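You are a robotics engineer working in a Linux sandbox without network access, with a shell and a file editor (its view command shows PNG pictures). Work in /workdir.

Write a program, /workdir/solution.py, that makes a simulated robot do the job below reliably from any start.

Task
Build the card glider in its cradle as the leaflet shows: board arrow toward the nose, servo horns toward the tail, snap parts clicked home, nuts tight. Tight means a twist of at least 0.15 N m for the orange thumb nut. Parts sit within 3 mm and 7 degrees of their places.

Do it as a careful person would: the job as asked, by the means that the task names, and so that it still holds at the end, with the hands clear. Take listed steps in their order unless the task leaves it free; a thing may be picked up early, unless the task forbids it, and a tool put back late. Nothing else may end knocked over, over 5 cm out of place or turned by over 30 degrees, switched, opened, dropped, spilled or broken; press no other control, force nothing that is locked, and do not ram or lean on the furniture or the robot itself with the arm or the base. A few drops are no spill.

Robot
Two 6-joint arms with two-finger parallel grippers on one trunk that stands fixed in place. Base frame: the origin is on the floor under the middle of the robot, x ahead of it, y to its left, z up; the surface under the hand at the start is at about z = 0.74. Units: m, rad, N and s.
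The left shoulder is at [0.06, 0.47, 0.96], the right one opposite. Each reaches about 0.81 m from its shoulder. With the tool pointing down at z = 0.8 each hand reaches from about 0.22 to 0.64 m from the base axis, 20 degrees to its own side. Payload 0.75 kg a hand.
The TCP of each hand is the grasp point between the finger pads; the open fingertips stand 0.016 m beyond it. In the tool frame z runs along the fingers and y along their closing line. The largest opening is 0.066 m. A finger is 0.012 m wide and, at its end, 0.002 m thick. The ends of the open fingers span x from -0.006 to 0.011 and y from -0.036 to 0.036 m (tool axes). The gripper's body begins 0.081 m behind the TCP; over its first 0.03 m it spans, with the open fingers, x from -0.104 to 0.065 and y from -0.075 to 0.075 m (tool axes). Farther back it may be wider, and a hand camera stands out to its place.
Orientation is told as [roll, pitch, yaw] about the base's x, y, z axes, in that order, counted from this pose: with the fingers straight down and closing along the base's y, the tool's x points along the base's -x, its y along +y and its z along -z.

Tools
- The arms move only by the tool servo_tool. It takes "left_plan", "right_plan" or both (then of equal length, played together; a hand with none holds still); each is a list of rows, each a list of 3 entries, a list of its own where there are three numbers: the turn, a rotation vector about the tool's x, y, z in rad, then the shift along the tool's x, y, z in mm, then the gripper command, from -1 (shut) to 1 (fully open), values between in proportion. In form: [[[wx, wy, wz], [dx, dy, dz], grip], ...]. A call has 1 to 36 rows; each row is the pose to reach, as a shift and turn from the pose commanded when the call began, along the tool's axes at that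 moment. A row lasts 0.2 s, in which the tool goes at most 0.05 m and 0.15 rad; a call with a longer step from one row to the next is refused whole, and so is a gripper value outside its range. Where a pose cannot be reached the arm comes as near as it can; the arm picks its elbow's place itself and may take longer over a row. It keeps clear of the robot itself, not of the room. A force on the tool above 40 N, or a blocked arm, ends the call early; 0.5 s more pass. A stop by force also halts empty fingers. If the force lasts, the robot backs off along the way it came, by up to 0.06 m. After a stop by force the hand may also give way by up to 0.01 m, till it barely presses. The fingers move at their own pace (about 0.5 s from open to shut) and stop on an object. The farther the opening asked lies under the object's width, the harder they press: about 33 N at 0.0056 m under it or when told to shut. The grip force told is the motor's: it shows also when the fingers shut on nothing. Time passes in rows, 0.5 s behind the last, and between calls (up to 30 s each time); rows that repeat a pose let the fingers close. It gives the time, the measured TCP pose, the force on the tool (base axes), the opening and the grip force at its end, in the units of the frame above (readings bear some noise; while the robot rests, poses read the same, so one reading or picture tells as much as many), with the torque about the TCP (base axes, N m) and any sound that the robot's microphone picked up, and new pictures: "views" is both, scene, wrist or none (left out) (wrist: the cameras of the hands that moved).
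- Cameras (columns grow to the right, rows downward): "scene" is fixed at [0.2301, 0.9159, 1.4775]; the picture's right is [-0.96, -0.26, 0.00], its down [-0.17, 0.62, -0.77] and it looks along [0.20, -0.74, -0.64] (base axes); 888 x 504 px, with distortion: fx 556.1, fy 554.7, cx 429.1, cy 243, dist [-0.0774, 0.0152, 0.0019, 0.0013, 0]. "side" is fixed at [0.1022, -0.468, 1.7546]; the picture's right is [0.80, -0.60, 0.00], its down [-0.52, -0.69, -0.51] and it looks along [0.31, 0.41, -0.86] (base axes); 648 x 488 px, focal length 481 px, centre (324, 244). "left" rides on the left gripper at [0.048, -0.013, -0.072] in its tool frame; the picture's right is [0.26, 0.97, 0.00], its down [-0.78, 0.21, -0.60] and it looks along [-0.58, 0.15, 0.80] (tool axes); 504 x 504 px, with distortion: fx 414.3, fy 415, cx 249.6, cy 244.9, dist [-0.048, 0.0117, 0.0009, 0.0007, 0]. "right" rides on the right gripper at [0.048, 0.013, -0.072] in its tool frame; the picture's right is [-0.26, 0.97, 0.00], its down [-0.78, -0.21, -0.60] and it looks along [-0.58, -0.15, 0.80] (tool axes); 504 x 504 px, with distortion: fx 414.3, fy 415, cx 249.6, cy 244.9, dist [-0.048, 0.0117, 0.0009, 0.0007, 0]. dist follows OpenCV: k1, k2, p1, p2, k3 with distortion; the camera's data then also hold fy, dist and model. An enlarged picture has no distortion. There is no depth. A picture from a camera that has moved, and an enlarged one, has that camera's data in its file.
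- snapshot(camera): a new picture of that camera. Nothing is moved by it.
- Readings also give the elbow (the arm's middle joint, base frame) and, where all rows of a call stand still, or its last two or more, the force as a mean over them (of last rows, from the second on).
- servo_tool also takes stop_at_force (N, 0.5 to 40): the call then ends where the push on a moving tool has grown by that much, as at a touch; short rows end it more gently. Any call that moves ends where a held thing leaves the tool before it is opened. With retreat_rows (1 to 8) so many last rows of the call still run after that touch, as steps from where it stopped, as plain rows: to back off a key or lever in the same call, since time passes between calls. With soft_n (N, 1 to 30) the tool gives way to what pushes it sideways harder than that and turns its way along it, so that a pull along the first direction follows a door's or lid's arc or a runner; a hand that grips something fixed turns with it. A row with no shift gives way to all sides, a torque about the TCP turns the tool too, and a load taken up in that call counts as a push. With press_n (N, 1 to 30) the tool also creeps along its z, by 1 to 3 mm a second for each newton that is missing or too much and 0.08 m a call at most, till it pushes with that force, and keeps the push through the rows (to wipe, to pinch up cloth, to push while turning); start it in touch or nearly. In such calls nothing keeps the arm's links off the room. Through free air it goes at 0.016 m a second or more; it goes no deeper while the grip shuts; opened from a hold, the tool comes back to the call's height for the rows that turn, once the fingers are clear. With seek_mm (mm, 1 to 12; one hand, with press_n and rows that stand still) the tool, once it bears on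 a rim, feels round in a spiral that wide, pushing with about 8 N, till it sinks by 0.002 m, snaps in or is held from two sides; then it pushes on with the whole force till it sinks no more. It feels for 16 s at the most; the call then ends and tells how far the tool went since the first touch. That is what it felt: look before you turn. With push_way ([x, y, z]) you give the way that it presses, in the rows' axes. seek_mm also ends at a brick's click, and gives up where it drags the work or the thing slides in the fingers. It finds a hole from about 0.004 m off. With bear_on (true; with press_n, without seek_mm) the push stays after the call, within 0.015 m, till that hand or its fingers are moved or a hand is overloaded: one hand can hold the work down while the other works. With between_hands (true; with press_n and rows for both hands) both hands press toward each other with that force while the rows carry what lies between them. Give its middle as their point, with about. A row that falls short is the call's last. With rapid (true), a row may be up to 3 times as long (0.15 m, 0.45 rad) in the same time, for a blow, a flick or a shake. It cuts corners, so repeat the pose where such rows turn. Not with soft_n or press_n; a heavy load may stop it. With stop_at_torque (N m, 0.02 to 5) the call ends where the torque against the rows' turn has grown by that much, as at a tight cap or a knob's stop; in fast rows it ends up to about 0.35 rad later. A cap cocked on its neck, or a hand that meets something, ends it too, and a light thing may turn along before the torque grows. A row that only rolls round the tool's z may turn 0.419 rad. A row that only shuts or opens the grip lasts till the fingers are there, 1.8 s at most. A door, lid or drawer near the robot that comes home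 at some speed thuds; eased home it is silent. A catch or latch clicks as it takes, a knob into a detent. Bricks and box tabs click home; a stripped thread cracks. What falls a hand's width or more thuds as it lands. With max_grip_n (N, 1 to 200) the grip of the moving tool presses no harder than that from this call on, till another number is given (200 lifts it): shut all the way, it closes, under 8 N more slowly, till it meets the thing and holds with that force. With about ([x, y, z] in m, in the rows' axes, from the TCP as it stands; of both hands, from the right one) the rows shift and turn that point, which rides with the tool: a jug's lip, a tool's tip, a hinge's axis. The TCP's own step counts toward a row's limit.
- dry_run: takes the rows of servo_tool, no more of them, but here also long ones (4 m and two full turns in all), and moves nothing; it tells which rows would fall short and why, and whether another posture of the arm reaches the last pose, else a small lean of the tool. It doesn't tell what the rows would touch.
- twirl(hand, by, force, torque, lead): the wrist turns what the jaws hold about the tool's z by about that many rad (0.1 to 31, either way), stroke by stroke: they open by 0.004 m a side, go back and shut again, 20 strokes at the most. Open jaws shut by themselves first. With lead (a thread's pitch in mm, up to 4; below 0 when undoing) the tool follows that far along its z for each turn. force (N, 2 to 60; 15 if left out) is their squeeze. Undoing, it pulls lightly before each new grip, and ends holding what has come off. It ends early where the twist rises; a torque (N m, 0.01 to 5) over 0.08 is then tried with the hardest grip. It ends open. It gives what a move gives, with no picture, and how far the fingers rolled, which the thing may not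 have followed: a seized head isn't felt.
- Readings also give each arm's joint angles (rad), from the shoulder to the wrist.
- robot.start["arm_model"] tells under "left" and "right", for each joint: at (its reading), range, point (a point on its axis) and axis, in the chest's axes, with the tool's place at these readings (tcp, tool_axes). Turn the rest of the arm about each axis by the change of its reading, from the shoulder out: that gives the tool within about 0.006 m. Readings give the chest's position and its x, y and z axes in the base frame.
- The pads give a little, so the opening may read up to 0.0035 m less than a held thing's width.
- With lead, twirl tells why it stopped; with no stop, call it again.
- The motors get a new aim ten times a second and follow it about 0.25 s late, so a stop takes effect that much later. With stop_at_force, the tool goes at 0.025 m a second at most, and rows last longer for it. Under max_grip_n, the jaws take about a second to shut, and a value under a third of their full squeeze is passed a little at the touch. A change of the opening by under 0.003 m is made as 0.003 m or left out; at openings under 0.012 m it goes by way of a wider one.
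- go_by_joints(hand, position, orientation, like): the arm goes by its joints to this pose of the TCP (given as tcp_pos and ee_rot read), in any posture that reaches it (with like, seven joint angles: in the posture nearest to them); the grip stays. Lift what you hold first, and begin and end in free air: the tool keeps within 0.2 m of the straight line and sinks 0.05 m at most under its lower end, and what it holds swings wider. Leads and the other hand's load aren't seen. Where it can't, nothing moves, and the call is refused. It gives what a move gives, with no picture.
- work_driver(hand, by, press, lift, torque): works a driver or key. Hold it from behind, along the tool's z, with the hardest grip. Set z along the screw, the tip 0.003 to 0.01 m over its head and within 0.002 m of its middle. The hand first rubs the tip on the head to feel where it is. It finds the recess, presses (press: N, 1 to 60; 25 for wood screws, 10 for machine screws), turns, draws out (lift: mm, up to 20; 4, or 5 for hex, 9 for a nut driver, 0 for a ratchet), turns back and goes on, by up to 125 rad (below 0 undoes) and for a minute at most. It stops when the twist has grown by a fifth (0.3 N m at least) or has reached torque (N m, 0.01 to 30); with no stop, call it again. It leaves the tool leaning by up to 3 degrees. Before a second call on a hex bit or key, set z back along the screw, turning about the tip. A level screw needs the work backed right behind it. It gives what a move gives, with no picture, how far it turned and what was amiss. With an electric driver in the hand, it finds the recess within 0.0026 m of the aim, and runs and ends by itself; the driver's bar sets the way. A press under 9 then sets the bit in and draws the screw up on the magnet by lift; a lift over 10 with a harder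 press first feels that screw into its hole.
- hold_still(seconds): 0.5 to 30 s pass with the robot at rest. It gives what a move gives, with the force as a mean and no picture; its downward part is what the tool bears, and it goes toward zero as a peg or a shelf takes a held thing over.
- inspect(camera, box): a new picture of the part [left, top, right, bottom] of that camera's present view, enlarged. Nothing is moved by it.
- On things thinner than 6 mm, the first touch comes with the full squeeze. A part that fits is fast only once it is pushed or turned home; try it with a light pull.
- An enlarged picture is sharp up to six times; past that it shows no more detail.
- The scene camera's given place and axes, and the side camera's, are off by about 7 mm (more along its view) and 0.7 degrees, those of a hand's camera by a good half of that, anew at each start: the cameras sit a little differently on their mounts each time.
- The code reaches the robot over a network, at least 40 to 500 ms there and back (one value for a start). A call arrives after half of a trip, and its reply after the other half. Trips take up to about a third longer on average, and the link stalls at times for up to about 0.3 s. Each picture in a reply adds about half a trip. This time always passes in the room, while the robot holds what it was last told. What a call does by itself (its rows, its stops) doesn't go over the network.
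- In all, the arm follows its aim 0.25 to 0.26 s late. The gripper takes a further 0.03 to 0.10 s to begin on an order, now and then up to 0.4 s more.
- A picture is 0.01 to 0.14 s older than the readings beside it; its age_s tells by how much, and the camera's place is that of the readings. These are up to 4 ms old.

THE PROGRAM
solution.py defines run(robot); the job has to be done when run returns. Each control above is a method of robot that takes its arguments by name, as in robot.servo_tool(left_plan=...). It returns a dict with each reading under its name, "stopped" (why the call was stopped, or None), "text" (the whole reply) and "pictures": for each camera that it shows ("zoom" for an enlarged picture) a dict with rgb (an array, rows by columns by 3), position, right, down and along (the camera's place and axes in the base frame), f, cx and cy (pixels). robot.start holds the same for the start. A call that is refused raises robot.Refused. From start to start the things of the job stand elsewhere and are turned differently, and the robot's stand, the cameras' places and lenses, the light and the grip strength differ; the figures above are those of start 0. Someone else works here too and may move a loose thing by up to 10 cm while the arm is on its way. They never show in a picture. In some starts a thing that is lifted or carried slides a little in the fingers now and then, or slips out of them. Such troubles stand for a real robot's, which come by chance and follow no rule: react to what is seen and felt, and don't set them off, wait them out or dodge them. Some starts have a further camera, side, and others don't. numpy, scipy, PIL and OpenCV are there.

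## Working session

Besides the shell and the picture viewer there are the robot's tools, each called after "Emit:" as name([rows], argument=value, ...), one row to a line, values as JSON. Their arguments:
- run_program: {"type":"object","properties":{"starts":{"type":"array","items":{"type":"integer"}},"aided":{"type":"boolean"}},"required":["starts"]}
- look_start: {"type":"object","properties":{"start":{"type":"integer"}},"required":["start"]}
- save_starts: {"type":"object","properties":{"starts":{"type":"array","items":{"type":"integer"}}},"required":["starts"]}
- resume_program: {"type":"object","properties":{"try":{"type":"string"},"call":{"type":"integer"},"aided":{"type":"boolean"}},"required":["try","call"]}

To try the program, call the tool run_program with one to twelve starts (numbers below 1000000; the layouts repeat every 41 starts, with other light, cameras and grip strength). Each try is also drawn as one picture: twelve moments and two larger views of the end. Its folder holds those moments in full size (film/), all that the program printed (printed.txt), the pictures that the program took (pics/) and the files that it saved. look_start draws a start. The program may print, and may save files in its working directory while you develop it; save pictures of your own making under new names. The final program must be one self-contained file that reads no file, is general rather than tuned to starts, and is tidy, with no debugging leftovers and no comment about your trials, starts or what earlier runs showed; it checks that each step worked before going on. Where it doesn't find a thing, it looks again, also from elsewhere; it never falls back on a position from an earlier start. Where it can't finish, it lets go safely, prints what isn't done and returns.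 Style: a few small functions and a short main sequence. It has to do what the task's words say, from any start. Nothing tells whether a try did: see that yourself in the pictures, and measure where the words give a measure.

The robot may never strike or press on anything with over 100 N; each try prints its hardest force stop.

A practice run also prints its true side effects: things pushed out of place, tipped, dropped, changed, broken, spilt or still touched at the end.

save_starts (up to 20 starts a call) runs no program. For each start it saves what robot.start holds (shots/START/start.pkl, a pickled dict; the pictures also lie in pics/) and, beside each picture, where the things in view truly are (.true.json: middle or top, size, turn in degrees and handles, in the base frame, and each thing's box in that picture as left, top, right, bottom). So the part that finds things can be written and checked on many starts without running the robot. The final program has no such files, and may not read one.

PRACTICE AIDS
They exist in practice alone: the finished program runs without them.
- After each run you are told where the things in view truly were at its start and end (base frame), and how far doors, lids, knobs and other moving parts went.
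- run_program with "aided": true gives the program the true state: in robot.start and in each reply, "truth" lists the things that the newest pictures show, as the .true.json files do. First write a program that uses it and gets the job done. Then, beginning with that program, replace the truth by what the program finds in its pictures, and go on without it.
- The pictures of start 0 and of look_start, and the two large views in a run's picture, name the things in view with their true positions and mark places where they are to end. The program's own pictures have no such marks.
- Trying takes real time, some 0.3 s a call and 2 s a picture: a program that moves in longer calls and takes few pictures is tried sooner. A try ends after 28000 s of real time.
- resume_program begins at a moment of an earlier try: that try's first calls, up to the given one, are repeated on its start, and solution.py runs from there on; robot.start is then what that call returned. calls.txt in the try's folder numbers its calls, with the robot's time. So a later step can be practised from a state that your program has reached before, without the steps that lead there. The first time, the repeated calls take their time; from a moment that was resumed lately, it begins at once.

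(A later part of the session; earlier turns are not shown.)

```bash
cd /workdir; grep PROBE runs/026_start{2,12,14,16,18,20,22}/log.txt | cut -c1-260; grep -E "TROUBLE|SLIDE|ROOM|Traceback" runs/026_start*/log.txt | cut -c1-220
```

```text
runs/026_start2/log.txt: 976 p145  2163s PROBE start 1 (177.0, [0.468, -0.073, 0.803])
runs/026_start2/log.txt: 979 p145  2166s PROBE 1 0.37 roll 6.34 w 22.70 (174.0, [0.468, -0.073, 0.803])
runs/026_start2/log.txt: 981 p145  2168s PROBE 1 0.45 roll 10.69 w 22.70 (171.0, [0.468, -0.073, 0.803])
runs/026_start2/log.txt: 983 p145  2170s PROBE 1 0.26 roll 16.16 w 22.50 (169.0, [0.469, -0.073, 0.803])
runs/026_start2/log.txt: 985 p145  2172s PROBE 1 0.42 roll 17.60 w 22.50 (168.0, [0.468, -0.073, 0.803])
runs/026_start2/log.txt: 987 p145  2174s PROBE 1 0.49 roll 19.49 w 22.30 (166.0, [0.468, -0.073, 0.803])
runs/026_start2/log.txt: 989 p145  2176s PROBE 1 0.52 roll 21.51 w 22.30 (164.0, [0.468, -0.073, 0.803])
runs/026_start2/log.txt: 991 p145  2178s PROBE 1 0.52 roll 24.03 w 22.30 (163.0, [0.468, -0.073, 0.803])
runs/026_start2/log.txt: 993 p145  2181s PROBE 1 0.54 roll 26.21 w 22.30 (161.0, [0.468, -0.073, 0.803])
runs/026_start2/log.txt: 995 p145  2183s PROBE 1 0.58 roll 28.35 w 22.30 (159.0, [0.468, -0.073, 0.803])
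runs/026_start2/log.txt: 997 p145  2185s PROBE 1 0.62 roll 30.27 w 22.30 (157.0, [0.468, -0.073, 0.803])
runs/026_start2/log.txt: 999 p145  2187s PROBE 1 0.26 roll 34.92 w 21.60 (157.0, [0.469, -0.073, 0.803])
runs/026_start2/log.txt:1001 p145  2189s PROBE 1 0.26 roll 37.02 w 21.40 (157.0, [0.469, -0.073, 0.803])
runs/026_start2/log.txt:1003 p145  2191s PROBE 1 0.34 roll 39.08 w 21.20 (157.0, [0.469, -0.073, 0.803])
runs/026_start2/log.txt:1005 p145  2193s PROBE 1 0.41 roll 41.14 w 21.20 (156.0, [0.469, -0.073, 0.803])
runs/026_start2/log.txt:1007 p145  2195s PROBE 1 0.42 roll 43.30 w 21.00 (156.0, [0.469, -0.073, 0.803])
runs/026_start2/log.txt:1009 p145  2197s PROBE 1 0.43 roll 45.74 w 21.00 (155.0, [0.469, -0.073, 0.803])
runs/026_start2/log.txt:1011 p145  2199s PROBE 1 0.44 roll 47.97 w 21.00 (155.0, [0.469, -0.073, 0.803])
runs/026_start2/log.txt:1013 p145  2201s PROBE 1 0.44 roll 50.45 w 21.00 (154.0, [0.469, -0.072, 0.803])
runs/026_start2/log.txt:1016 p145  2204s PROBE end (154.0, [0.468, -0.073, 0.803])
runs/026_start2/log.txt:1024 p146  2219s PROBE start -1 (-46.0, [0.352, -0.073, 0.803])
runs/026_start2/log.txt:1027 p146  2222s PROBE -1 -0.16 roll -0.45 w 21.80 (-46.0, [0.352, -0.073, 0.803])
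runs/026_start2/log.txt:1029 p146  2224s PROBE -1 -0.13 roll -4.85 w 21.40 (-45.0, [0.352, -0.073, 0.803])
runs/026_start2/log.txt:1031 p146  2227s PROBE -1 -0.24 roll -9.11 w 21.20 (-44.0, [0.352, -0.073, 0.803])
runs/026_start2/log.txt:1033 p146  2229s PROBE -1 -0.18 roll -11.94 w 21.20 (-41.0, [0.352, -0.073, 0.803])
runs/026_start2/log.txt:1035 p146  2231s PROBE -1 -0.18 roll -14.27 w 21.20 (-39.0, [0.352, -0.073, 0.803])
runs/026_start2/log.txt:1037 p146  2233s PROBE -1 -0.14 roll -16.88 w 21.20 (-36.0, [0.352, -0.073, 0.803])
runs/026_start2/log.txt:1039 p146  2235s PROBE -1 -0.12 roll -19.31 w 21.20 (-34.0, [0.352, -0.073, 0.803])
runs/026_start2/log.txt:1041 p146  2237s PROBE -1 -0.10 roll -21.81 w 21.20 (-32.0, [0.352, -0.073, 0.803])
runs/026_start2/log.txt:1043 p146  2239s PROBE -1 -0.11 roll -24.13 w 21.20 (-29.0, [0.352, -0.073, 0.803])
runs/026_start2/log.txt:1045 p146  2241s PROBE -1 -0.07 roll -26.58 w 21.20 (-27.0, [0.352, -0.073, 0.803])
runs/026_start2/log.txt:1047 p146  2243s PROBE -1 -0.08 roll -28.78 w 21.20 (-25.0, [0.352, -0.073, 0.803])
runs/026_start2/log.txt:1049 p146  2245s PROBE -1 -0.07 roll -31.46 w 21.20 (-22.0, [0.352, -0.073, 0.803])
runs/026_start2/log.txt:1051 p146  2247s PROBE -1 -0.01 roll -33.66 w 21.20 (-20.0, [0.352, -0.073, 0.803])
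runs/026_start2/log.txt:1053 p146  2249s PROBE -1 -0.01 roll -36.04 w 21.20 (-18.0, [0.352, -0.073, 0.803])
runs/026_start2/log.txt:1055 p146  2252s PROBE -1 -0.07 roll -38.23 w 21.20 (-15.0, [0.352, -0.073, 0.803])
runs/026_start2/log.txt:1058 p146  2255s PROBE end (-15.0, [0.352, -0.073, 0.803])
runs/026_start12/log.txt:1329 p164  2892s PROBE start -1 (-134.0, [0.518, -0.074, 0.803])
runs/026_start12/log.txt:1332 p164  2895s PROBE -1 -0.30 roll 2.09 w 22.40 (-133.0, [0.518, -0.073, 0.803])
runs/026_start12/log.txt:1334 p164  2897s PROBE -1 -0.20 roll -1.02 w 22.40 (-130.0, [0.518, -0.073, 0.803])
runs/026_start12/log.txt:1336 p164  2899s PROBE -1 -0.20 roll -3.51 w 22.40 (-128.0, [0.518, -0.073, 0.803])
runs/026_start12/log.txt:1338 p164  2902s PROBE -1 -0.16 roll -6.18 w 22.40 (-125.0, [0.518, -0.073, 0.803])
runs/026_start12/log.txt:1340 p164  2904s PROBE -1 -0.20 roll -8.71 w 22.40 (-123.0, [0.518, -0.073, 0.803])
runs/026_start12/log.txt:1342 p164  2906s PROBE -1 -0.18 roll -11.12 w 22.40 (-121.0, [0.518, -0.073, 0.803])
runs/026_start12/log.txt:1344 p164  2908s PROBE -1 -0.17 roll -13.78 w 22.40 (-119.0, [0.518, -0.073, 0.803])
runs/026_start12/log.txt:1346 p164  2910s PROBE -1 -0.19 roll -16.12 w 22.40 (-116.0, [0.518, -0.073, 0.803])
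runs/026_start12/log.txt:1348 p164  2912s PROBE -1 -0.18 roll -18.70 w 22.40 (-114.0, [0.518, -0.073, 0.803])
runs/026_start12/log.txt:1350 p164  2915s PROBE -1 -0.15 roll -21.46 w 22.40 (-111.0, [0.518, -0.073, 0.803])
runs/026_start12/log.txt:1352 p164  2917s PROBE -1 -0.10 roll -24.49 w 22.40 (-109.0, [0.518, -0.073, 0.803])
runs/026_start12/log.txt:1354 p164  2919s PROBE -1 -0.14 roll -26.58 w 22.40 (-107.0, [0.518, -0.073, 0.803])
runs/026_start12/log.txt:1356 p164  2921s PROBE -1 -0.11 roll -29.32 w 22.40 (-104.0, [0.518, -0.072, 0.804])
runs/026_start12/log.txt:1358 p164  2923s PROBE -1 -0.09 roll -31.72 w 22.40 (-101.0, [0.518, -0.073, 0.805])
runs/026_start12/log.txt:1360 p164  2925s PROBE -1 -0.12 roll -34.06 w 22.40 (-99.0, [0.518, -0.073, 0.803])
runs/026_start12/log.txt:1363 p164  2928s PROBE end (-99.0, [0.518, -0.073, 0.803])
runs/026_start12/log.txt:1370 p165  2942s PROBE start 1 (-89.0, [0.401, -0.073, 0.803])
runs/026_start12/log.txt:1373 p165  2945s PROBE 1 0.32 roll 5.71 w 22.80 (-92.0, [0.402, -0.073, 0.803])
runs/026_start12/log.txt:1375 p165  2948s PROBE 1 0.33 roll 10.29 w 22.80 (-93.0, [0.402, -0.073, 0.803])
runs/026_start12/log.txt:1377 p165  2950s PROBE 1 0.26 roll 15.40 w 22.80 (-94.0, [0.402, -0.073, 0.803])
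runs/026_start12/log.txt:1379 p165  2952s PROBE 1 0.19 roll 18.11 w 22.40 (-94.0, [0.402, -0.073, 0.803])
runs/026_start12/log.txt:1381 p165  2954s PROBE 1 0.10 roll 20.94 w 22.10 (-94.0, [0.402, -0.073, 0.803])
runs/026_start12/log.txt:1383 p165  2956s PROBE 1 0.12 roll 23.21 w 22.10 (-94.0, [0.402, -0.073, 0.803])
runs/026_start12/log.txt:1385 p165  2958s PROBE 1 0.09 roll 25.63 w 21.80 (-94.0, [0.402, -0.073, 0.803])
runs/026_start12/log.txt:1387 p165  2960s PROBE 1 0.13 roll 27.70 w 21.50 (-94.0, [0.402, -0.073, 0.803])
runs/026_start12/log.txt:1389 p165  2962s PROBE 1 0.16 roll 29.56 w 21.50 (-94.0, [0.402, -0.073, 0.803])
runs/026_start12/log.txt:1391 p165  2965s PROBE 1 0.27 roll 31.63 w 21.10 (-95.0, [0.402, -0.073, 0.803])
runs/026_start12/log.txt:1393 p165  2967s PROBE 1 0.29 roll 33.89 w 21.10 (-95.0, [0.402, -0.073, 0.803])
runs/026_start12/log.txt:1395 p165  2969s PROBE 1 0.36 roll 35.72 w 21.10 (-96.0, [0.402, -0.073, 0.803])
runs/026_start12/log.txt:1397 p165  2971s PROBE 1 0.36 roll 37.76 w 21.10 (-96.0, [0.402, -0.073, 0.803])
runs/026_start12/log.txt:1399 p165  2973s PROBE 1 0.39 roll 40.21 w 21.50 (-97.0, [0.402, -0.073, 0.803])
runs/026_start12/log.txt:1401 p165  2975s PROBE 1 0.41 roll 42.42 w 21.50 (-98.0, [0.402, -0.072, 0.803])
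runs/026_start12/log.txt:1403 p165  2977s PROBE 1 0.44 roll 44.52 w 21.50 (-99.0, [0.402, -0.072, 0.803])
runs/026_start12/log.txt:1405 p165  2979s PROBE 1 0.45 roll 46.72 w 21.50 (-100.0, [0.402, -0.072, 0.803])
runs/026_start12/log.txt:1407 p165  2982s PROBE 1 0.43 roll 49.45 w 21.50 (-100.0, [0.402, -0.073, 0.803])
runs/026_start12/log.txt:1410 p165  2984s PROBE end (-101.0, [0.402, -0.073, 0.803])
runs/026_start14/log.txt:1707 p153  3418s PROBE start 1 (-137.0, [0.518, 0.027, 0.803])
runs/026_start14/log.txt:1710 p153  3421s PROBE 1 0.21 roll -0.76 w 22.70 (-138.0, [0.517, 0.027, 0.804])
runs/026_start14/log.txt:1712 p153  3423s PROBE 1 0.21 roll 1.98 w 22.70 (-138.0, [0.518, 0.027, 0.804])
runs/026_start14/log.txt:1714 p153  3425s PROBE 1 0.17 roll 5.14 w 22.70 (-138.0, [0.518, 0.027, 0.803])
runs/026_start14/log.txt:1716 p153  3427s PROBE 1 0.25 roll 7.29 w 22.70 (-139.0, [0.518, 0.027, 0.804])
runs/026_start14/log.txt:1718 p153  3429s PROBE 1 0.10 roll 10.84 w 22.70 (-139.0, [0.518, 0.027, 0.804])
runs/026_start14/log.txt:1720 p153  3431s PROBE 1 0.18 roll 12.96 w 22.30 (-139.0, [0.518, 0.027, 0.803])
runs/026_start14/log.txt:1722 p153  3433s PROBE 1 0.01 roll 16.79 w 22.00 (-139.0, [0.518, 0.027, 0.803])
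runs/026_start14/log.txt:1724 p153  3435s PROBE 1 0.02 roll 19.24 w 21.60 (-139.0, [0.518, 0.027, 0.804])
runs/026_start14/log.txt:1726 p153  3437s PROBE 1 0.13 roll 21.00 w 21.60 (-139.0, [0.518, 0.026, 0.804])
runs/026_start14/log.txt:1728 p153  3439s PROBE 1 0.13 roll 23.84 w 21.20 (-139.0, [0.518, 0.026, 0.803])
runs/026_start14/log.txt:1730 p153  3441s PROBE 1 0.18 roll 26.31 w 21.20 (-139.0, [0.518, 0.026, 0.803])
runs/026_start14/log.txt:1732 p153  3443s PROBE 1 0.25 roll 28.37 w 21.20 (-139.0, [0.518, 0.026, 0.803])
runs/026_start14/log.txt:1735 p153  3446s PROBE end (-139.0, [0.518, 0.026, 0.803])
runs/026_start14/log.txt:1747 p154  3464s PROBE start -1 (-7.0, [0.402, 0.027, 0.803])
runs/026_start14/log.txt:1750 p154  3468s PROBE -1 -0.28 roll -5.38 w 22.70 (-3.0, [0.403, 0.026, 0.803])
runs/026_start14/log.txt:1752 p154  3470s PROBE -1 -0.23 roll -10.17 w 22.70 (1.0, [0.403, 0.026, 0.803])
runs/026_start14/log.txt:1754 p154  3472s PROBE -1 -0.20 roll -15.03 w 22.70 (6.0, [0.402, 0.026, 0.803])
runs/026_start14/log.txt:1756 p154  3474s PROBE -1 -0.18 roll -17.45 w 22.70 (9.0, [0.403, 0.026, 0.803])
runs/026_start14/log.txt:1758 p154  3476s PROBE -1 -0.12 roll -20.02 w 22.70 (11.0, [0.402, 0.026, 0.803])
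runs/026_start14/log.txt:1760 p154  3478s PROBE -1 -0.15 roll -22.41 w 22.70 (14.0, [0.402, 0.026, 0.803])
runs/026_start14/log.txt:1762 p154  3480s PROBE -1 -0.15 roll -24.88 w 22.70 (16.0, [0.402, 0.026, 0.803])
runs/026_start14/log.txt:1764 p154  3482s PROBE -1 -0.09 roll -27.36 w 22.70 (18.0, [0.402, 0.026, 0.803])
runs/026_start14/log.txt:1766 p154  3484s PROBE -1 -0.11 roll -29.35 w 22.70 (20.0, [0.403, 0.026, 0.803])
runs/026_start14/log.txt:1768 p154  3486s PROBE -1 -0.10 roll -31.83 w 22.70 (23.0, [0.402, 0.026, 0.803])
runs/026_start14/log.txt:1770 p154  3488s PROBE -1 -0.08 roll -34.29 w 22.70 (25.0, [0.402, 0.026, 0.803])
runs/026_start14/log.txt:1772 p154  3490s PROBE -1 -0.11 roll -36.62 w 22.70 (28.0, [0.403, 0.026, 0.803])
runs/026_start14/log.txt:1774 p154  3492s PROBE -1 -0.06 roll -39.30 w 22.70 (30.0, [0.403, 0.026, 0.803])
runs/026_start14/log.txt:1776 p154  3494s PROBE -1 -0.09 roll -41.34 w 22.70 (32.0, [0.402, 0.026, 0.803])
runs/026_start14/log.txt:1778 p154  3496s PROBE -1 -0.11 roll -43.71 w 22.70 (35.0, [0.402, 0.026, 0.803])
runs/026_start14/log.txt:1781 p154  3499s PROBE end (35.0, [0.402, 0.026, 0.803])
runs/026_start16/log.txt:1176 p152  2817s PROBE start -1 (-23.0, [0.468, -0.023, 0.803])
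runs/026_start16/log.txt:1179 p152  2821s PROBE -1 -0.19 roll -4.12 w 21.30 (-19.0, [0.468, -0.023, 0.804])
runs/026_start16/log.txt:1181 p152  2824s PROBE -1 -0.20 roll -9.05 w 21.30 (-14.0, [0.468, -0.023, 0.803])
runs/026_start16/log.txt:1183 p152  2827s PROBE -1 -0.18 roll -14.13 w 21.30 (-10.0, [0.468, -0.023, 0.803])
runs/026_start16/log.txt:1185 p152  2829s PROBE -1 -0.17 roll -16.69 w 21.30 (-7.0, [0.468, -0.023, 0.803])
runs/026_start16/log.txt:1187 p152  2832s PROBE -1 -0.18 roll -19.12 w 21.30 (-5.0, [0.468, -0.023, 0.803])
runs/026_start16/log.txt:1189 p152  2835s PROBE -1 -0.17 roll -21.58 w 21.30 (-3.0, [0.468, -0.023, 0.803])
runs/026_start16/log.txt:1191 p152  2838s PROBE -1 -0.12 roll -24.51 w 21.30 (0.0, [0.468, -0.023, 0.803])
runs/026_start16/log.txt:1193 p152  2840s PROBE -1 -0.14 roll -26.79 w 21.30 (2.0, [0.468, -0.023, 0.803])
runs/026_start16/log.txt:1195 p152  2843s PROBE -1 -0.04 roll -30.03 w 21.30 (5.0, [0.468, -0.023, 0.803])
runs/026_start16/log.txt:1197 p152  2846s PROBE -1 -0.09 roll -32.21 w 21.30 (7.0, [0.468, -0.023, 0.804])
runs/026_start16/log.txt:1199 p152  2849s PROBE -1 -0.07 roll -34.80 w 21.30 (10.0, [0.468, -0.023, 0.803])
runs/026_start16/log.txt:1201 p152  2852s PROBE -1 -0.10 roll -36.97 w 21.30 (12.0, [0.468, -0.023, 0.804])
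runs/026_start16/log.txt:1203 p152  2854s PROBE -1 -0.07 roll -39.55 w 21.30 (15.0, [0.468, -0.022, 0.804])
runs/026_start16/log.txt:1205 p152  2857s PROBE -1 -0.12 roll -41.55 w 21.30 (17.0, [0.468, -0.022, 0.804])
runs/026_start16/log.txt:1207 p152  2860s PROBE -1 -0.04 roll -44.70 w 21.30 (20.0, [0.468, -0.022, 0.804])
runs/026_start16/log.txt:1210 p152  2864s PROBE end (20.0, [0.468, -0.023, 0.803])
runs/026_start16/log.txt:1220 p153  2885s PROBE start 1 (-9.0, [0.352, -0.023, 0.803])
runs/026_start16/log.txt:1223 p153  2889s PROBE 1 0.33 roll 2.23 w 21.20 (-12.0, [0.352, -0.023, 0.803])
runs/026_start16/log.txt:1225 p153  2892s PROBE 1 0.39 roll 6.48 w 21.20 (-16.0, [0.352, -0.023, 0.803])
runs/026_start16/log.txt:1227 p153  2895s PROBE 1 0.48 roll 10.64 w 21.30 (-20.0, [0.352, -0.023, 0.803])
runs/026_start16/log.txt:1229 p153  2898s PROBE 1 0.43 roll 13.30 w 21.30 (-22.0, [0.352, -0.023, 0.803])
runs/026_start16/log.txt:1231 p153  2900s PROBE 1 0.50 roll 15.14 w 21.30 (-23.0, [0.352, -0.023, 0.803])
runs/026_start16/log.txt:1233 p153  2903s PROBE 1 0.49 roll 17.36 w 21.50 (-25.0, [0.352, -0.023, 0.803])
runs/026_start16/log.txt:1235 p153  2906s PROBE 1 0.56 roll 19.60 w 21.50 (-27.0, [0.352, -0.023, 0.803])
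runs/026_start16/log.txt:1237 p153  2908s PROBE 1 0.57 roll 21.77 w 21.50 (-28.0, [0.352, -0.023, 0.803])
runs/026_start16/log.txt:1239 p153  2911s PROBE 1 0.53 roll 24.19 w 21.60 (-30.0, [0.352, -0.023, 0.803])
runs/026_start16/log.txt:1241 p153  2914s PROBE 1 0.56 roll 26.44 w 21.70 (-31.0, [0.352, -0.023, 0.803])
runs/026_start16/log.txt:1243 p153  2917s PROBE 1 0.46 roll 29.39 w 21.80 (-32.0, [0.352, -0.023, 0.804])
runs/026_start16/log.txt:1245 p153  2920s PROBE 1 0.54 roll 31.26 w 22.00 (-33.0, [0.352, -0.023, 0.803])
runs/026_start16/log.txt:1247 p153  2922s PROBE 1 0.48 roll 33.97 w 22.10 (-33.0, [0.352, -0.023, 0.803])
runs/026_start16/log.txt:1249 p153  2925s PROBE 1 0.54 roll 36.02 w 22.20 (-34.0, [0.352, -0.023, 0.803])
runs/026_start16/log.txt:1251 p153  2928s PROBE 1 0.54 roll 38.26 w 22.40 (-35.0, [0.352, -0.023, 0.803])
runs/026_start16/log.txt:1253 p153  2931s PROBE 1 0.45 roll 41.04 w 22.40 (-36.0, [0.352, -0.022, 0.803])
runs/026_start16/log.txt:1255 p153  2933s PROBE 1 0.47 roll 43.37 w 22.50 (-37.0, [0.352, -0.022, 0.803])
runs/026_start16/log.txt:1257 p153  2936s PROBE 1 0.45 roll 45.89 w 22.50 (-37.0, [0.352, -0.022, 0.803])
runs/026_start16/log.txt:1260 p153  2940s PROBE end (-38.0, [0.352, -0.023, 0.803])
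runs/026_start18/log.txt:1245 p146  2784s PROBE start 1 (131.0, [0.468, -0.023, 0.803])
runs/026_start18/log.txt:1248 p146  2788s PROBE 1 0.35 roll 1.11 w 22.70 (127.0, [0.468, -0.024, 0.803])
< truncated lines 146-149 >
...24, 0.804])
runs/026_start18/log.txt:1258 p146  2800s PROBE 1 0.22 roll 19.26 w 22.70 (124.0, [0.468, -0.024, 0.804])
runs/026_start18/log.txt:1260 p146  2802s PROBE 1 0.12 roll 22.57 w 22.60 (124.0, [0.468, -0.023, 0.804])
runs/026_start18/log.txt:1262 p146  2805s PROBE 1 0.16 roll 24.72 w 22.30 (124.0, [0.468, -0.023, 0.804])
runs/026_start18/log.txt:1264 p146  2807s PROBE 1 0.14 roll 27.44 w 22.10 (124.0, [0.468, -0.023, 0.804])
runs/026_start18/log.txt:1266 p146  2810s PROBE 1 0.03 roll 30.29 w 21.50 (124.0, [0.468, -0.023, 0.803])
runs/026_start18/log.txt:1268 p146  2812s PROBE 1 0.09 roll 32.42 w 21.50 (124.0, [0.468, -0.023, 0.803])
runs/026_start18/log.txt:1270 p146  2814s PROBE 1 0.15 roll 34.81 w 21.20 (124.0, [0.468, -0.023, 0.803])
runs/026_start18/log.txt:1272 p146  2817s PROBE 1 0.27 roll 36.62 w 21.20 (123.0, [0.468, -0.023, 0.803])
runs/026_start18/log.txt:1274 p146  2819s PROBE 1 0.35 roll 38.64 w 21.20 (122.0, [0.468, -0.023, 0.803])
runs/026_start18/log.txt:1276 p146  2822s PROBE 1 0.46 roll 40.54 w 21.30 (122.0, [0.468, -0.023, 0.803])
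runs/026_start18/log.txt:1278 p146  2824s PROBE 1 0.45 roll 42.81 w 21.30 (120.0, [0.468, -0.023, 0.803])
runs/026_start18/log.txt:1280 p146  2827s PROBE 1 0.50 roll 44.98 w 21.50 (119.0, [0.468, -0.024, 0.803])
runs/026_start18/log.txt:1282 p146  2829s PROBE 1 0.53 roll 47.29 w 21.50 (117.0, [0.468, -0.024, 0.803])
runs/026_start18/log.txt:1285 p146  2834s PROBE end (117.0, [0.468, -0.023, 0.803])
runs/026_start18/log.txt:1293 p147  2851s PROBE start -1 (-13.0, [0.352, -0.023, 0.803])
runs/026_start18/log.txt:1296 p147  2855s PROBE -1 -0.31 roll -2.72 w 21.20 (-12.0, [0.352, -0.024, 0.803])
runs/026_start18/log.txt:1298 p147  2857s PROBE -1 -0.35 roll -4.76 w 21.20 (-9.0, [0.352, -0.024, 0.803])
runs/026_start18/log.txt:1300 p147  2860s PROBE -1 -0.30 roll -7.64 w 21.20 (-7.0, [0.352, -0.024, 0.803])
runs/026_start18/log.txt:1302 p147  2862s PROBE -1 -0.24 roll -10.24 w 21.20 (-4.0, [0.352, -0.024, 0.803])
runs/026_start18/log.txt:1304 p147  2865s PROBE -1 -0.19 roll -13.00 w 21.20 (-1.0, [0.352, -0.024, 0.803])
runs/026_start18/log.txt:1306 p147  2867s PROBE -1 -0.18 roll -15.39 w 21.20 (1.0, [0.352, -0.024, 0.803])
runs/026_start18/log.txt:1308 p147  2870s PROBE -1 -0.20 roll -17.45 w 21.20 (3.0, [0.352, -0.024, 0.803])
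runs/026_start18/log.txt:1310 p147  2872s PROBE -1 -0.13 roll -20.14 w 21.20 (6.0, [0.352, -0.024, 0.803])
runs/026_start18/log.txt:1312 p147  2874s PROBE -1 -0.12 roll -22.66 w 21.20 (8.0, [0.352, -0.024, 0.803])
runs/026_start18/log.txt:1314 p147  2877s PROBE -1 -0.10 roll -25.00 w 21.20 (11.0, [0.352, -0.024, 0.803])
runs/026_start18/log.txt:1316 p147  2879s PROBE -1 -0.10 roll -27.39 w 21.20 (13.0, [0.352, -0.024, 0.803])
runs/026_start18/log.txt:1318 p147  2882s PROBE -1 -0.12 roll -29.46 w 21.20 (15.0, [0.352, -0.024, 0.803])
runs/026_start18/log.txt:1320 p147  2884s PROBE -1 -0.02 roll -32.37 w 21.20 (18.0, [0.352, -0.024, 0.803])
runs/026_start18/log.txt:1322 p147  2887s PROBE -1 -0.05 roll -34.38 w 21.20 (20.0, [0.352, -0.024, 0.803])
runs/026_start18/log.txt:1324 p147  2889s PROBE -1 -0.09 roll -36.56 w 21.20 (22.0, [0.352, -0.024, 0.803])
runs/026_start18/log.txt:1327 p147  2893s PROBE end (22.0, [0.352, -0.024, 0.803])
runs/026_start20/log.txt:1216 p157  2633s PROBE start -1 (-10.0, [0.518, -0.074, 0.803])
runs/026_start20/log.txt:1219 p157  2636s PROBE -1 -0.15 roll -1.56 w 22.70 (-9.0, [0.518, -0.074, 0.803])
runs/026_start20/log.txt:1221 p157  2639s PROBE -1 -0.10 roll -4.58 w 22.70 (-9.0, [0.518, -0.074, 0.803])
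runs/026_start20/log.txt:1223 p157  2641s PROBE -1 -0.14 roll -6.77 w 22.50 (-8.0, [0.517, -0.074, 0.804])
runs/026_start20/log.txt:1225 p157  2643s PROBE -1 -0.07 roll -9.65 w 22.10 (-8.0, [0.517, -0.073, 0.806])
runs/026_start20/log.txt:1227 p157  2646s PROBE -1 -0.06 roll -12.39 w 22.10 (-7.0, [0.517, -0.074, 0.803])
runs/026_start20/log.txt:1229 p157  2648s PROBE -1 -0.08 roll -14.81 w 21.80 (-7.0, [0.517, -0.074, 0.803])
runs/026_start20/log.txt:1231 p157  2650s PROBE -1 -0.03 roll -17.52 w 21.60 (-7.0, [0.517, -0.074, 0.805])
runs/026_start20/log.txt:1233 p157  2652s PROBE -1 -0.19 roll -19.16 w 21.40 (-6.0, [0.517, -0.074, 0.804])
runs/026_start20/log.txt:1235 p157  2655s PROBE -1 -0.16 roll -22.08 w 21.20 (-5.0, [0.517, -0.074, 0.804])
runs/026_start20/log.txt:1237 p157  2657s PROBE -1 -0.20 roll -23.84 w 21.20 (-4.0, [0.517, -0.074, 0.804])
runs/026_start20/log.txt:1239 p157  2659s PROBE -1 -0.15 roll -26.67 w 21.20 (-1.0, [0.517, -0.074, 0.804])
runs/026_start20/log.txt:1241 p157  2661s PROBE -1 -0.19 roll -29.28 w 21.20 (1.0, [0.517, -0.074, 0.804])
runs/026_start20/log.txt:1243 p157  2664s PROBE -1 -0.15 roll -31.82 w 21.20 (3.0, [0.517, -0.074, 0.804])
runs/026_start20/log.txt:1245 p157  2666s PROBE -1 -0.10 roll -34.72 w 21.20 (6.0, [0.517, -0.074, 0.804])
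runs/026_start20/log.txt:1247 p157  2668s PROBE -1 -0.17 roll -36.51 w 21.20 (7.0, [0.517, -0.074, 0.803])
runs/026_start20/log.txt:1250 p157  2672s PROBE end (7.0, [0.518, -0.074, 0.803])
runs/026_start20/log.txt:1264 p158  2696s PROBE start 1 (-174.0, [0.402, -0.074, 0.803])
runs/026_start20/log.txt:1267 p158  2700s PROBE 1 0.26 roll 0.98 w 22.90 (-175.0, [0.402, -0.074, 0.803])
runs/026_start20/log.txt:1269 p158  2702s PROBE 1 0.24 roll 3.46 w 22.90 (-176.0, [0.402, -0.074, 0.803])
runs/026_start20/log.txt:1271 p158  2704s PROBE 1 0.20 roll 6.10 w 22.70 (-177.0, [0.402, -0.074, 0.803])
runs/026_start20/log.txt:1273 p158  2707s PROBE 1 0.22 roll 8.18 w 22.70 (-177.0, [0.402, -0.073, 0.803])
runs/026_start20/log.txt:1275 p158  2709s PROBE 1 0.20 roll 10.68 w 22.70 (-178.0, [0.402, -0.073, 0.803])
runs/026_start20/log.txt:1277 p158  2711s PROBE 1 0.04 roll 14.15 w 22.10 (-178.0, [0.402, -0.073, 0.803])
runs/026_start20/log.txt:1279 p158  2714s PROBE 1 0.14 roll 15.97 w 21.80 (-178.0, [0.402, -0.073, 0.803])
runs/026_start20/log.txt:1281 p158  2716s PROBE 1 0.09 roll 18.53 w 21.40 (-178.0, [0.402, -0.073, 0.803])
runs/026_start20/log.txt:1283 p158  2718s PROBE 1 0.11 roll 20.31 w 21.40 (-178.0, [0.402, -0.073, 0.803])
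runs/026_start20/log.txt:1285 p158  2720s PROBE 1 0.24 roll 22.34 w 21.20 (-178.0, [0.402, -0.073, 0.803])
runs/026_start20/log.txt:1287 p158  2723s PROBE 1 0.29 roll 24.38 w 21.20 (-179.0, [0.402, -0.072, 0.803])
runs/026_start20/log.txt:1289 p158  2725s PROBE 1 0.34 roll 26.25 w 21.20 (-180.0, [0.402, -0.072, 0.803])
runs/026_start20/log.txt:1291 p158  2727s PROBE 1 0.37 roll 28.47 w 21.20 (179.0, [0.402, -0.072, 0.803])
runs/026_start20/log.txt:1293 p158  2729s PROBE 1 0.40 roll 30.53 w 21.20 (178.0, [0.402, -0.072, 0.803])
runs/026_start20/log.txt:1295 p158  2732s PROBE 1 0.44 roll 32.70 w 21.20 (176.0, [0.402, -0.072, 0.803])
runs/026_start20/log.txt:1297 p158  2734s PROBE 1 0.40 roll 35.17 w 21.20 (174.0, [0.402, -0.072, 0.803])
runs/026_start20/log.txt:1299 p158  2736s PROBE 1 0.43 roll 37.34 w 21.20 (173.0, [0.402, -0.073, 0.803])
runs/026_start20/log.txt:1301 p158  2739s PROBE 1 0.45 roll 39.55 w 21.20 (172.0, [0.402, -0.073, 0.803])
runs/026_start20/log.txt:1304 p158  2742s PROBE end (171.0, [0.402, -0.073, 0.803])
runs/026_start22/log.txt:1237 p162  2812s PROBE start 1 (-5.0, [0.518, 0.126, 0.803])
runs/026_start22/log.txt:1240 p162  2816s PROBE 1 0.33 roll -0.07 w 21.90 (-6.0, [0.518, 0.127, 0.803])
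runs/026_start22/log.txt:1242 p162  2818s PROBE 1 0.36 roll 2.20 w 21.90 (-8.0, [0.518, 0.127, 0.803])
runs/026_start22/log.txt:1244 p162  2820s PROBE 1 0.39 roll 4.29 w 21.90 (-10.0, [0.518, 0.127, 0.803])
runs/026_start22/log.txt:1246 p162  2823s PROBE 1 0.42 roll 6.61 w 21.90 (-13.0, [0.518, 0.127, 0.803])
runs/026_start22/log.txt:1248 p162  2825s PROBE 1 0.46 roll 8.53 w 21.90 (-15.0, [0.518, 0.127, 0.803])
runs/026_start22/log.txt:1250 p162  2828s PROBE 1 0.48 roll 10.76 w 21.90 (-16.0, [0.518, 0.127, 0.803])
runs/026_start22/log.txt:1252 p162  2830s PROBE 1 0.55 roll 13.08 w 21.90 (-19.0, [0.518, 0.127, 0.803])
runs/026_start22/log.txt:1254 p162  2833s PROBE 1 0.55 roll 15.31 w 22.10 (-20.0, [0.518, 0.127, 0.803])
runs/026_start22/log.txt:1256 p162  2835s PROBE 1 0.54 roll 17.74 w 22.10 (-21.0, [0.518, 0.127, 0.803])
runs/026_start22/log.txt:1258 p162  2838s PROBE 1 0.51 roll 19.83 w 22.20 (-22.0, [0.518, 0.126, 0.804])
runs/026_start22/log.txt:1260 p162  2840s PROBE 1 0.56 roll 22.15 w 22.20 (-23.0, [0.518, 0.126, 0.803])
runs/026_start22/log.txt:1262 p162  2842s PROBE 1 0.52 roll 24.66 w 22.20 (-24.0, [0.518, 0.126, 0.803])
runs/026_start22/log.txt:1264 p162  2845s PROBE 1 0.49 roll 27.22 w 22.40 (-25.0, [0.518, 0.126, 0.803])
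runs/026_start22/log.txt:1266 p162  2847s PROBE 1 0.42 roll 29.83 w 22.60 (-25.0, [0.518, 0.126, 0.803])
runs/026_start22/log.txt:1268 p162  2850s PROBE 1 0.18 roll 33.41 w 22.20 (-26.0, [0.518, 0.126, 0.803])
runs/026_start22/log.txt:1270 p162  2852s PROBE 1 0.26 roll 35.33 w 22.10 (-26.0, [0.518, 0.126, 0.803])
runs/026_start22/log.txt:1272 p162  2855s PROBE 1 0.14 roll 38.39 w 21.60 (-26.0, [0.518, 0.126, 0.803])
runs/026_start22/log.txt:1274 p162  2857s PROBE 1 0.21 roll 40.52 w 21.30 (-26.0, [0.518, 0.126, 0.803])
runs/026_start22/log.txt:1277 p162  2861s PROBE end (-26.0, [0.518, 0.126, 0.803])
runs/026_start22/log.txt:1293 p163  2889s PROBE start -1 (91.0, [0.402, 0.127, 0.803])
runs/026_start22/log.txt:1296 p163  2893s PROBE -1 -0.13 roll -4.73 w 22.70 (95.0, [0.402, 0.127, 0.803])
runs/026_start22/log.txt:1298 p163  2896s PROBE -1 -0.09 roll -9.53 w 22.70 (100.0, [0.402, 0.127, 0.803])
runs/026_start22/log.txt:1300 p163  2898s PROBE -1 -0.16 roll -13.98 w 22.70 (105.0, [0.402, 0.127, 0.803])
runs/026_start22/log.txt:1302 p163  2900s PROBE -1 -0.05 roll -16.71 w 22.70 (107.0, [0.402, 0.127, 0.803])
runs/026_start22/log.txt:1304 p163  2903s PROBE -1 -0.13 roll -18.76 w 22.70 (109.0, [0.402, 0.127, 0.803])
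runs/026_start22/log.txt:1306 p163  2905s PROBE -1 -0.10 roll -21.23 w 22.70 (112.0, [0.402, 0.127, 0.803])
runs/026_start22/log.txt:1308 p163  2908s PROBE -1 -0.04 roll -23.87 w 22.70 (115.0, [0.402, 0.127, 0.803])
runs/026_start22/log.txt:1310 p163  2910s PROBE -1 -0.03 roll -26.23 w 22.70 (117.0, [0.402, 0.127, 0.803])
runs/026_start22/log.txt:1312 p163  2913s PROBE -1 -0.02 roll -28.56 w 22.70 (119.0, [0.402, 0.127, 0.803])
runs/026_start22/log.txt:1314 p163  2915s PROBE -1 -0.00 roll -30.92 w 22.70 (121.0, [0.402, 0.127, 0.803])
runs/026_start22/log.txt:1316 p163  2918s PROBE -1 -0.06 roll -33.17 w 22.70 (124.0, [0.402, 0.127, 0.803])
runs/026_start22/log.txt:1318 p163  2920s PROBE -1 -0.03 roll -35.33 w 22.70 (126.0, [0.402, 0.127, 0.803])
runs/026_start22/log.txt:1320 p163  2922s PROBE -1 -0.13 roll -37.13 w 22.70 (128.0, [0.402, 0.127, 0.803])
runs/026_start22/log.txt:1322 p163  2925s PROBE -1 -0.10 roll -39.74 w 22.70 (130.0, [0.402, 0.127, 0.803])
runs/026_start22/log.txt:1324 p163  2927s PROBE -1 -0.08 roll -41.96 w 22.70 (133.0, [0.402, 0.127, 0.803])
runs/026_start22/log.txt:1327 p163  2931s PROBE end (133.0, [0.402, 0.127, 0.803])
runs/026_start12/log.txt: 963 p139  2084s TROUBLE the nut is not where it was
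runs/026_start14/log.txt:1612 p138  3239s TROUBLE the hatch sits badly in the fingers
runs/026_start16/log.txt: 488 p105  1172s ROOM nut | right w24 o38 c0.0 lean 1 at [297. -48.] | right w24 o38 c0.0 lean 0 at [ 490. -320.]
runs/026_start16/log.txt: 522 p111  1244s TROUBLE the right wing is not where it was
runs/026_start17/log.txt: 131 p037   324s TROUBLE the battery slipped in the fingers
runs/026_start18/log.txt: 416 p088   919s TROUBLE no clear way for the left arm
runs/026_start19/log.txt: 522 p108  1181s TROUBLE the left hand meets something
runs/026_start21/log.txt: 162 p041   396s TROUBLE the battery is not where it was
runs/026_start7/log.txt: 102 p029   294s SLIDE receiver right [ 2.13 -5.38 13.78] [-11.   -19.05   0.  ] 48.00
runs/026_start7/log.txt: 120 p031   353s SLIDE receiver right [ 2.05 -5.48 13.9 ] [ -3.82 -21.67   0.  ] 50.00
runs/026_start7/log.txt: 135 p033   396s SLIDE receiver right [ 2.13 -5.38 13.74] [ -3.82 -21.67   0.  ] 48.00
runs/026_start7/log.txt: 152 p035   448s SLIDE receiver right [ 2.05 -5.48 13.89] [ -3.82 -21.67   0.  ] 50.00
runs/026_start7/log.txt: 163 p037   486s SLIDE receiver right [ 2.13 -5.38 13.74] [ -3.82 -21.67   0.  ] 48.00
runs/026_start7/log.txt: 180 p039   537s SLIDE receiver right [ 2.05 -5.48 13.87] [ -3.82 -21.67   0.  ] 50.00
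runs/026_start7/log.txt: 196 p041   582s SLIDE receiver right [ 2.05 -5.48 13.85] [-11.   -19.05   0.  ] 50.00
runs/026_start7/log.txt: 209 p043   632s SLIDE receiver right [ 2.05 -5.48 13.87] [ -3.82 -21.67   0.  ] 50.00
runs/026_start7/log.txt: 218 p044   667s TROUBLE the receiver cannot be brought to its seat
runs/026_start7/log.txt: 221 p045   673s SLIDE receiver right [ 2.13 -5.38 13.78] [ -3.82 -21.67   0.  ] 48.00
runs/026_start7/log.txt: 236 p047   724s SLIDE receiver right [ 2.05 -5.49 13.88] [ -3.82 -21.67   0.  ] 50.00
runs/026_start7/log.txt: 248 p049   762s SLIDE receiver right [ 2.13 -5.38 13.76] [ -3.82 -21.67   0.  ] 48.00
runs/026_start7/log.txt: 261 p050   805s TROUBLE the right arm was stopped on its way
runs/026_start7/log.txt: 265 p051   817s SLIDE receiver right [ 2.55 -5.79 13.77] [ -3.82 -21.67   0.  ] 48.00
runs/026_start7/log.txt: 282 p053   864s SLIDE receiver right [-1.87 -1.61 13.87] [-46.98 -17.1    0.  ] 50.00
runs/026_start7/log.txt: 301 p055   928s SLIDE receiver right [-1.47 -2.01 13.88] [-46.98 -17.1    0.  ] 50.00
runs/026_start7/log.txt: 321 p057   989s SLIDE receiver right [-1.87 -1.61 13.87] [-46.98 -17.1    0.  ] 50.00
runs/026_start7/log.txt: 337 p059  1049s SLIDE receiver right [-1.47 -2.01 13.86] [-46.98 -17.1    0.  ] 50.00
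runs/026_start7/log.txt: 353 p061  1106s TROUBLE the receiver is not where it was
runs/026_start7/log.txt: 358 p063  1121s SLIDE receiver right [-5.85 -1.6  13.84] [-11.   -19.05   0.  ] 50.00
runs/026_start7/log.txt: 376 p065  1181s SLIDE receiver right [-5.86 -1.6  13.73] [-38.3  -32.14   0.  ] 50.00
runs/026_start7/log.txt: 392 p067  1245s SLIDE receiver right [-1.48 -2.   13.86] [-46.98 -17.1    0.  ] 50.00
runs/026_start7/log.txt: 403 p068  1291s TROUBLE the right arm was stopped on its way
runs/026_start7/log.txt: 406 p069  1296s SLIDE receiver right [-5.47 -2.   13.83] [-38.3  -32.14   0.  ] 50.00
runs/026_start7/log.txt: 434 p073  1380s TROUBLE the right arm was stopped on its way
runs/026_start7/log.txt: 437 p074  1385s SLIDE receiver right [ 3.03 -2.24 13.04] [-46.98 -17.1    0.  ] 46.00
runs/026_start7/log.txt: 443 p075  1428s TROUBLE the right arm was stopped on its way
runs/026_start7/log.txt: 447 p076  1438s SLIDE receiver right [-5.86 -1.6  13.85] [-38.3  -32.14   0.  ] 50.00
runs/026_start7/log.txt: 466 p078  1507s SLIDE receiver right [-9.15  1.55 14.08] [ -3.82 -21.67   0.  ] 50.00
runs/026_start7/log.txt: 480 p080  1560s SLIDE receiver right [-9.15  1.55 13.93] [ -3.82 -21.67   0.  ] 50.00
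runs/026_start7/log.txt: 503 p081  1628s TROUBLE the right arm was stopped on its way
```

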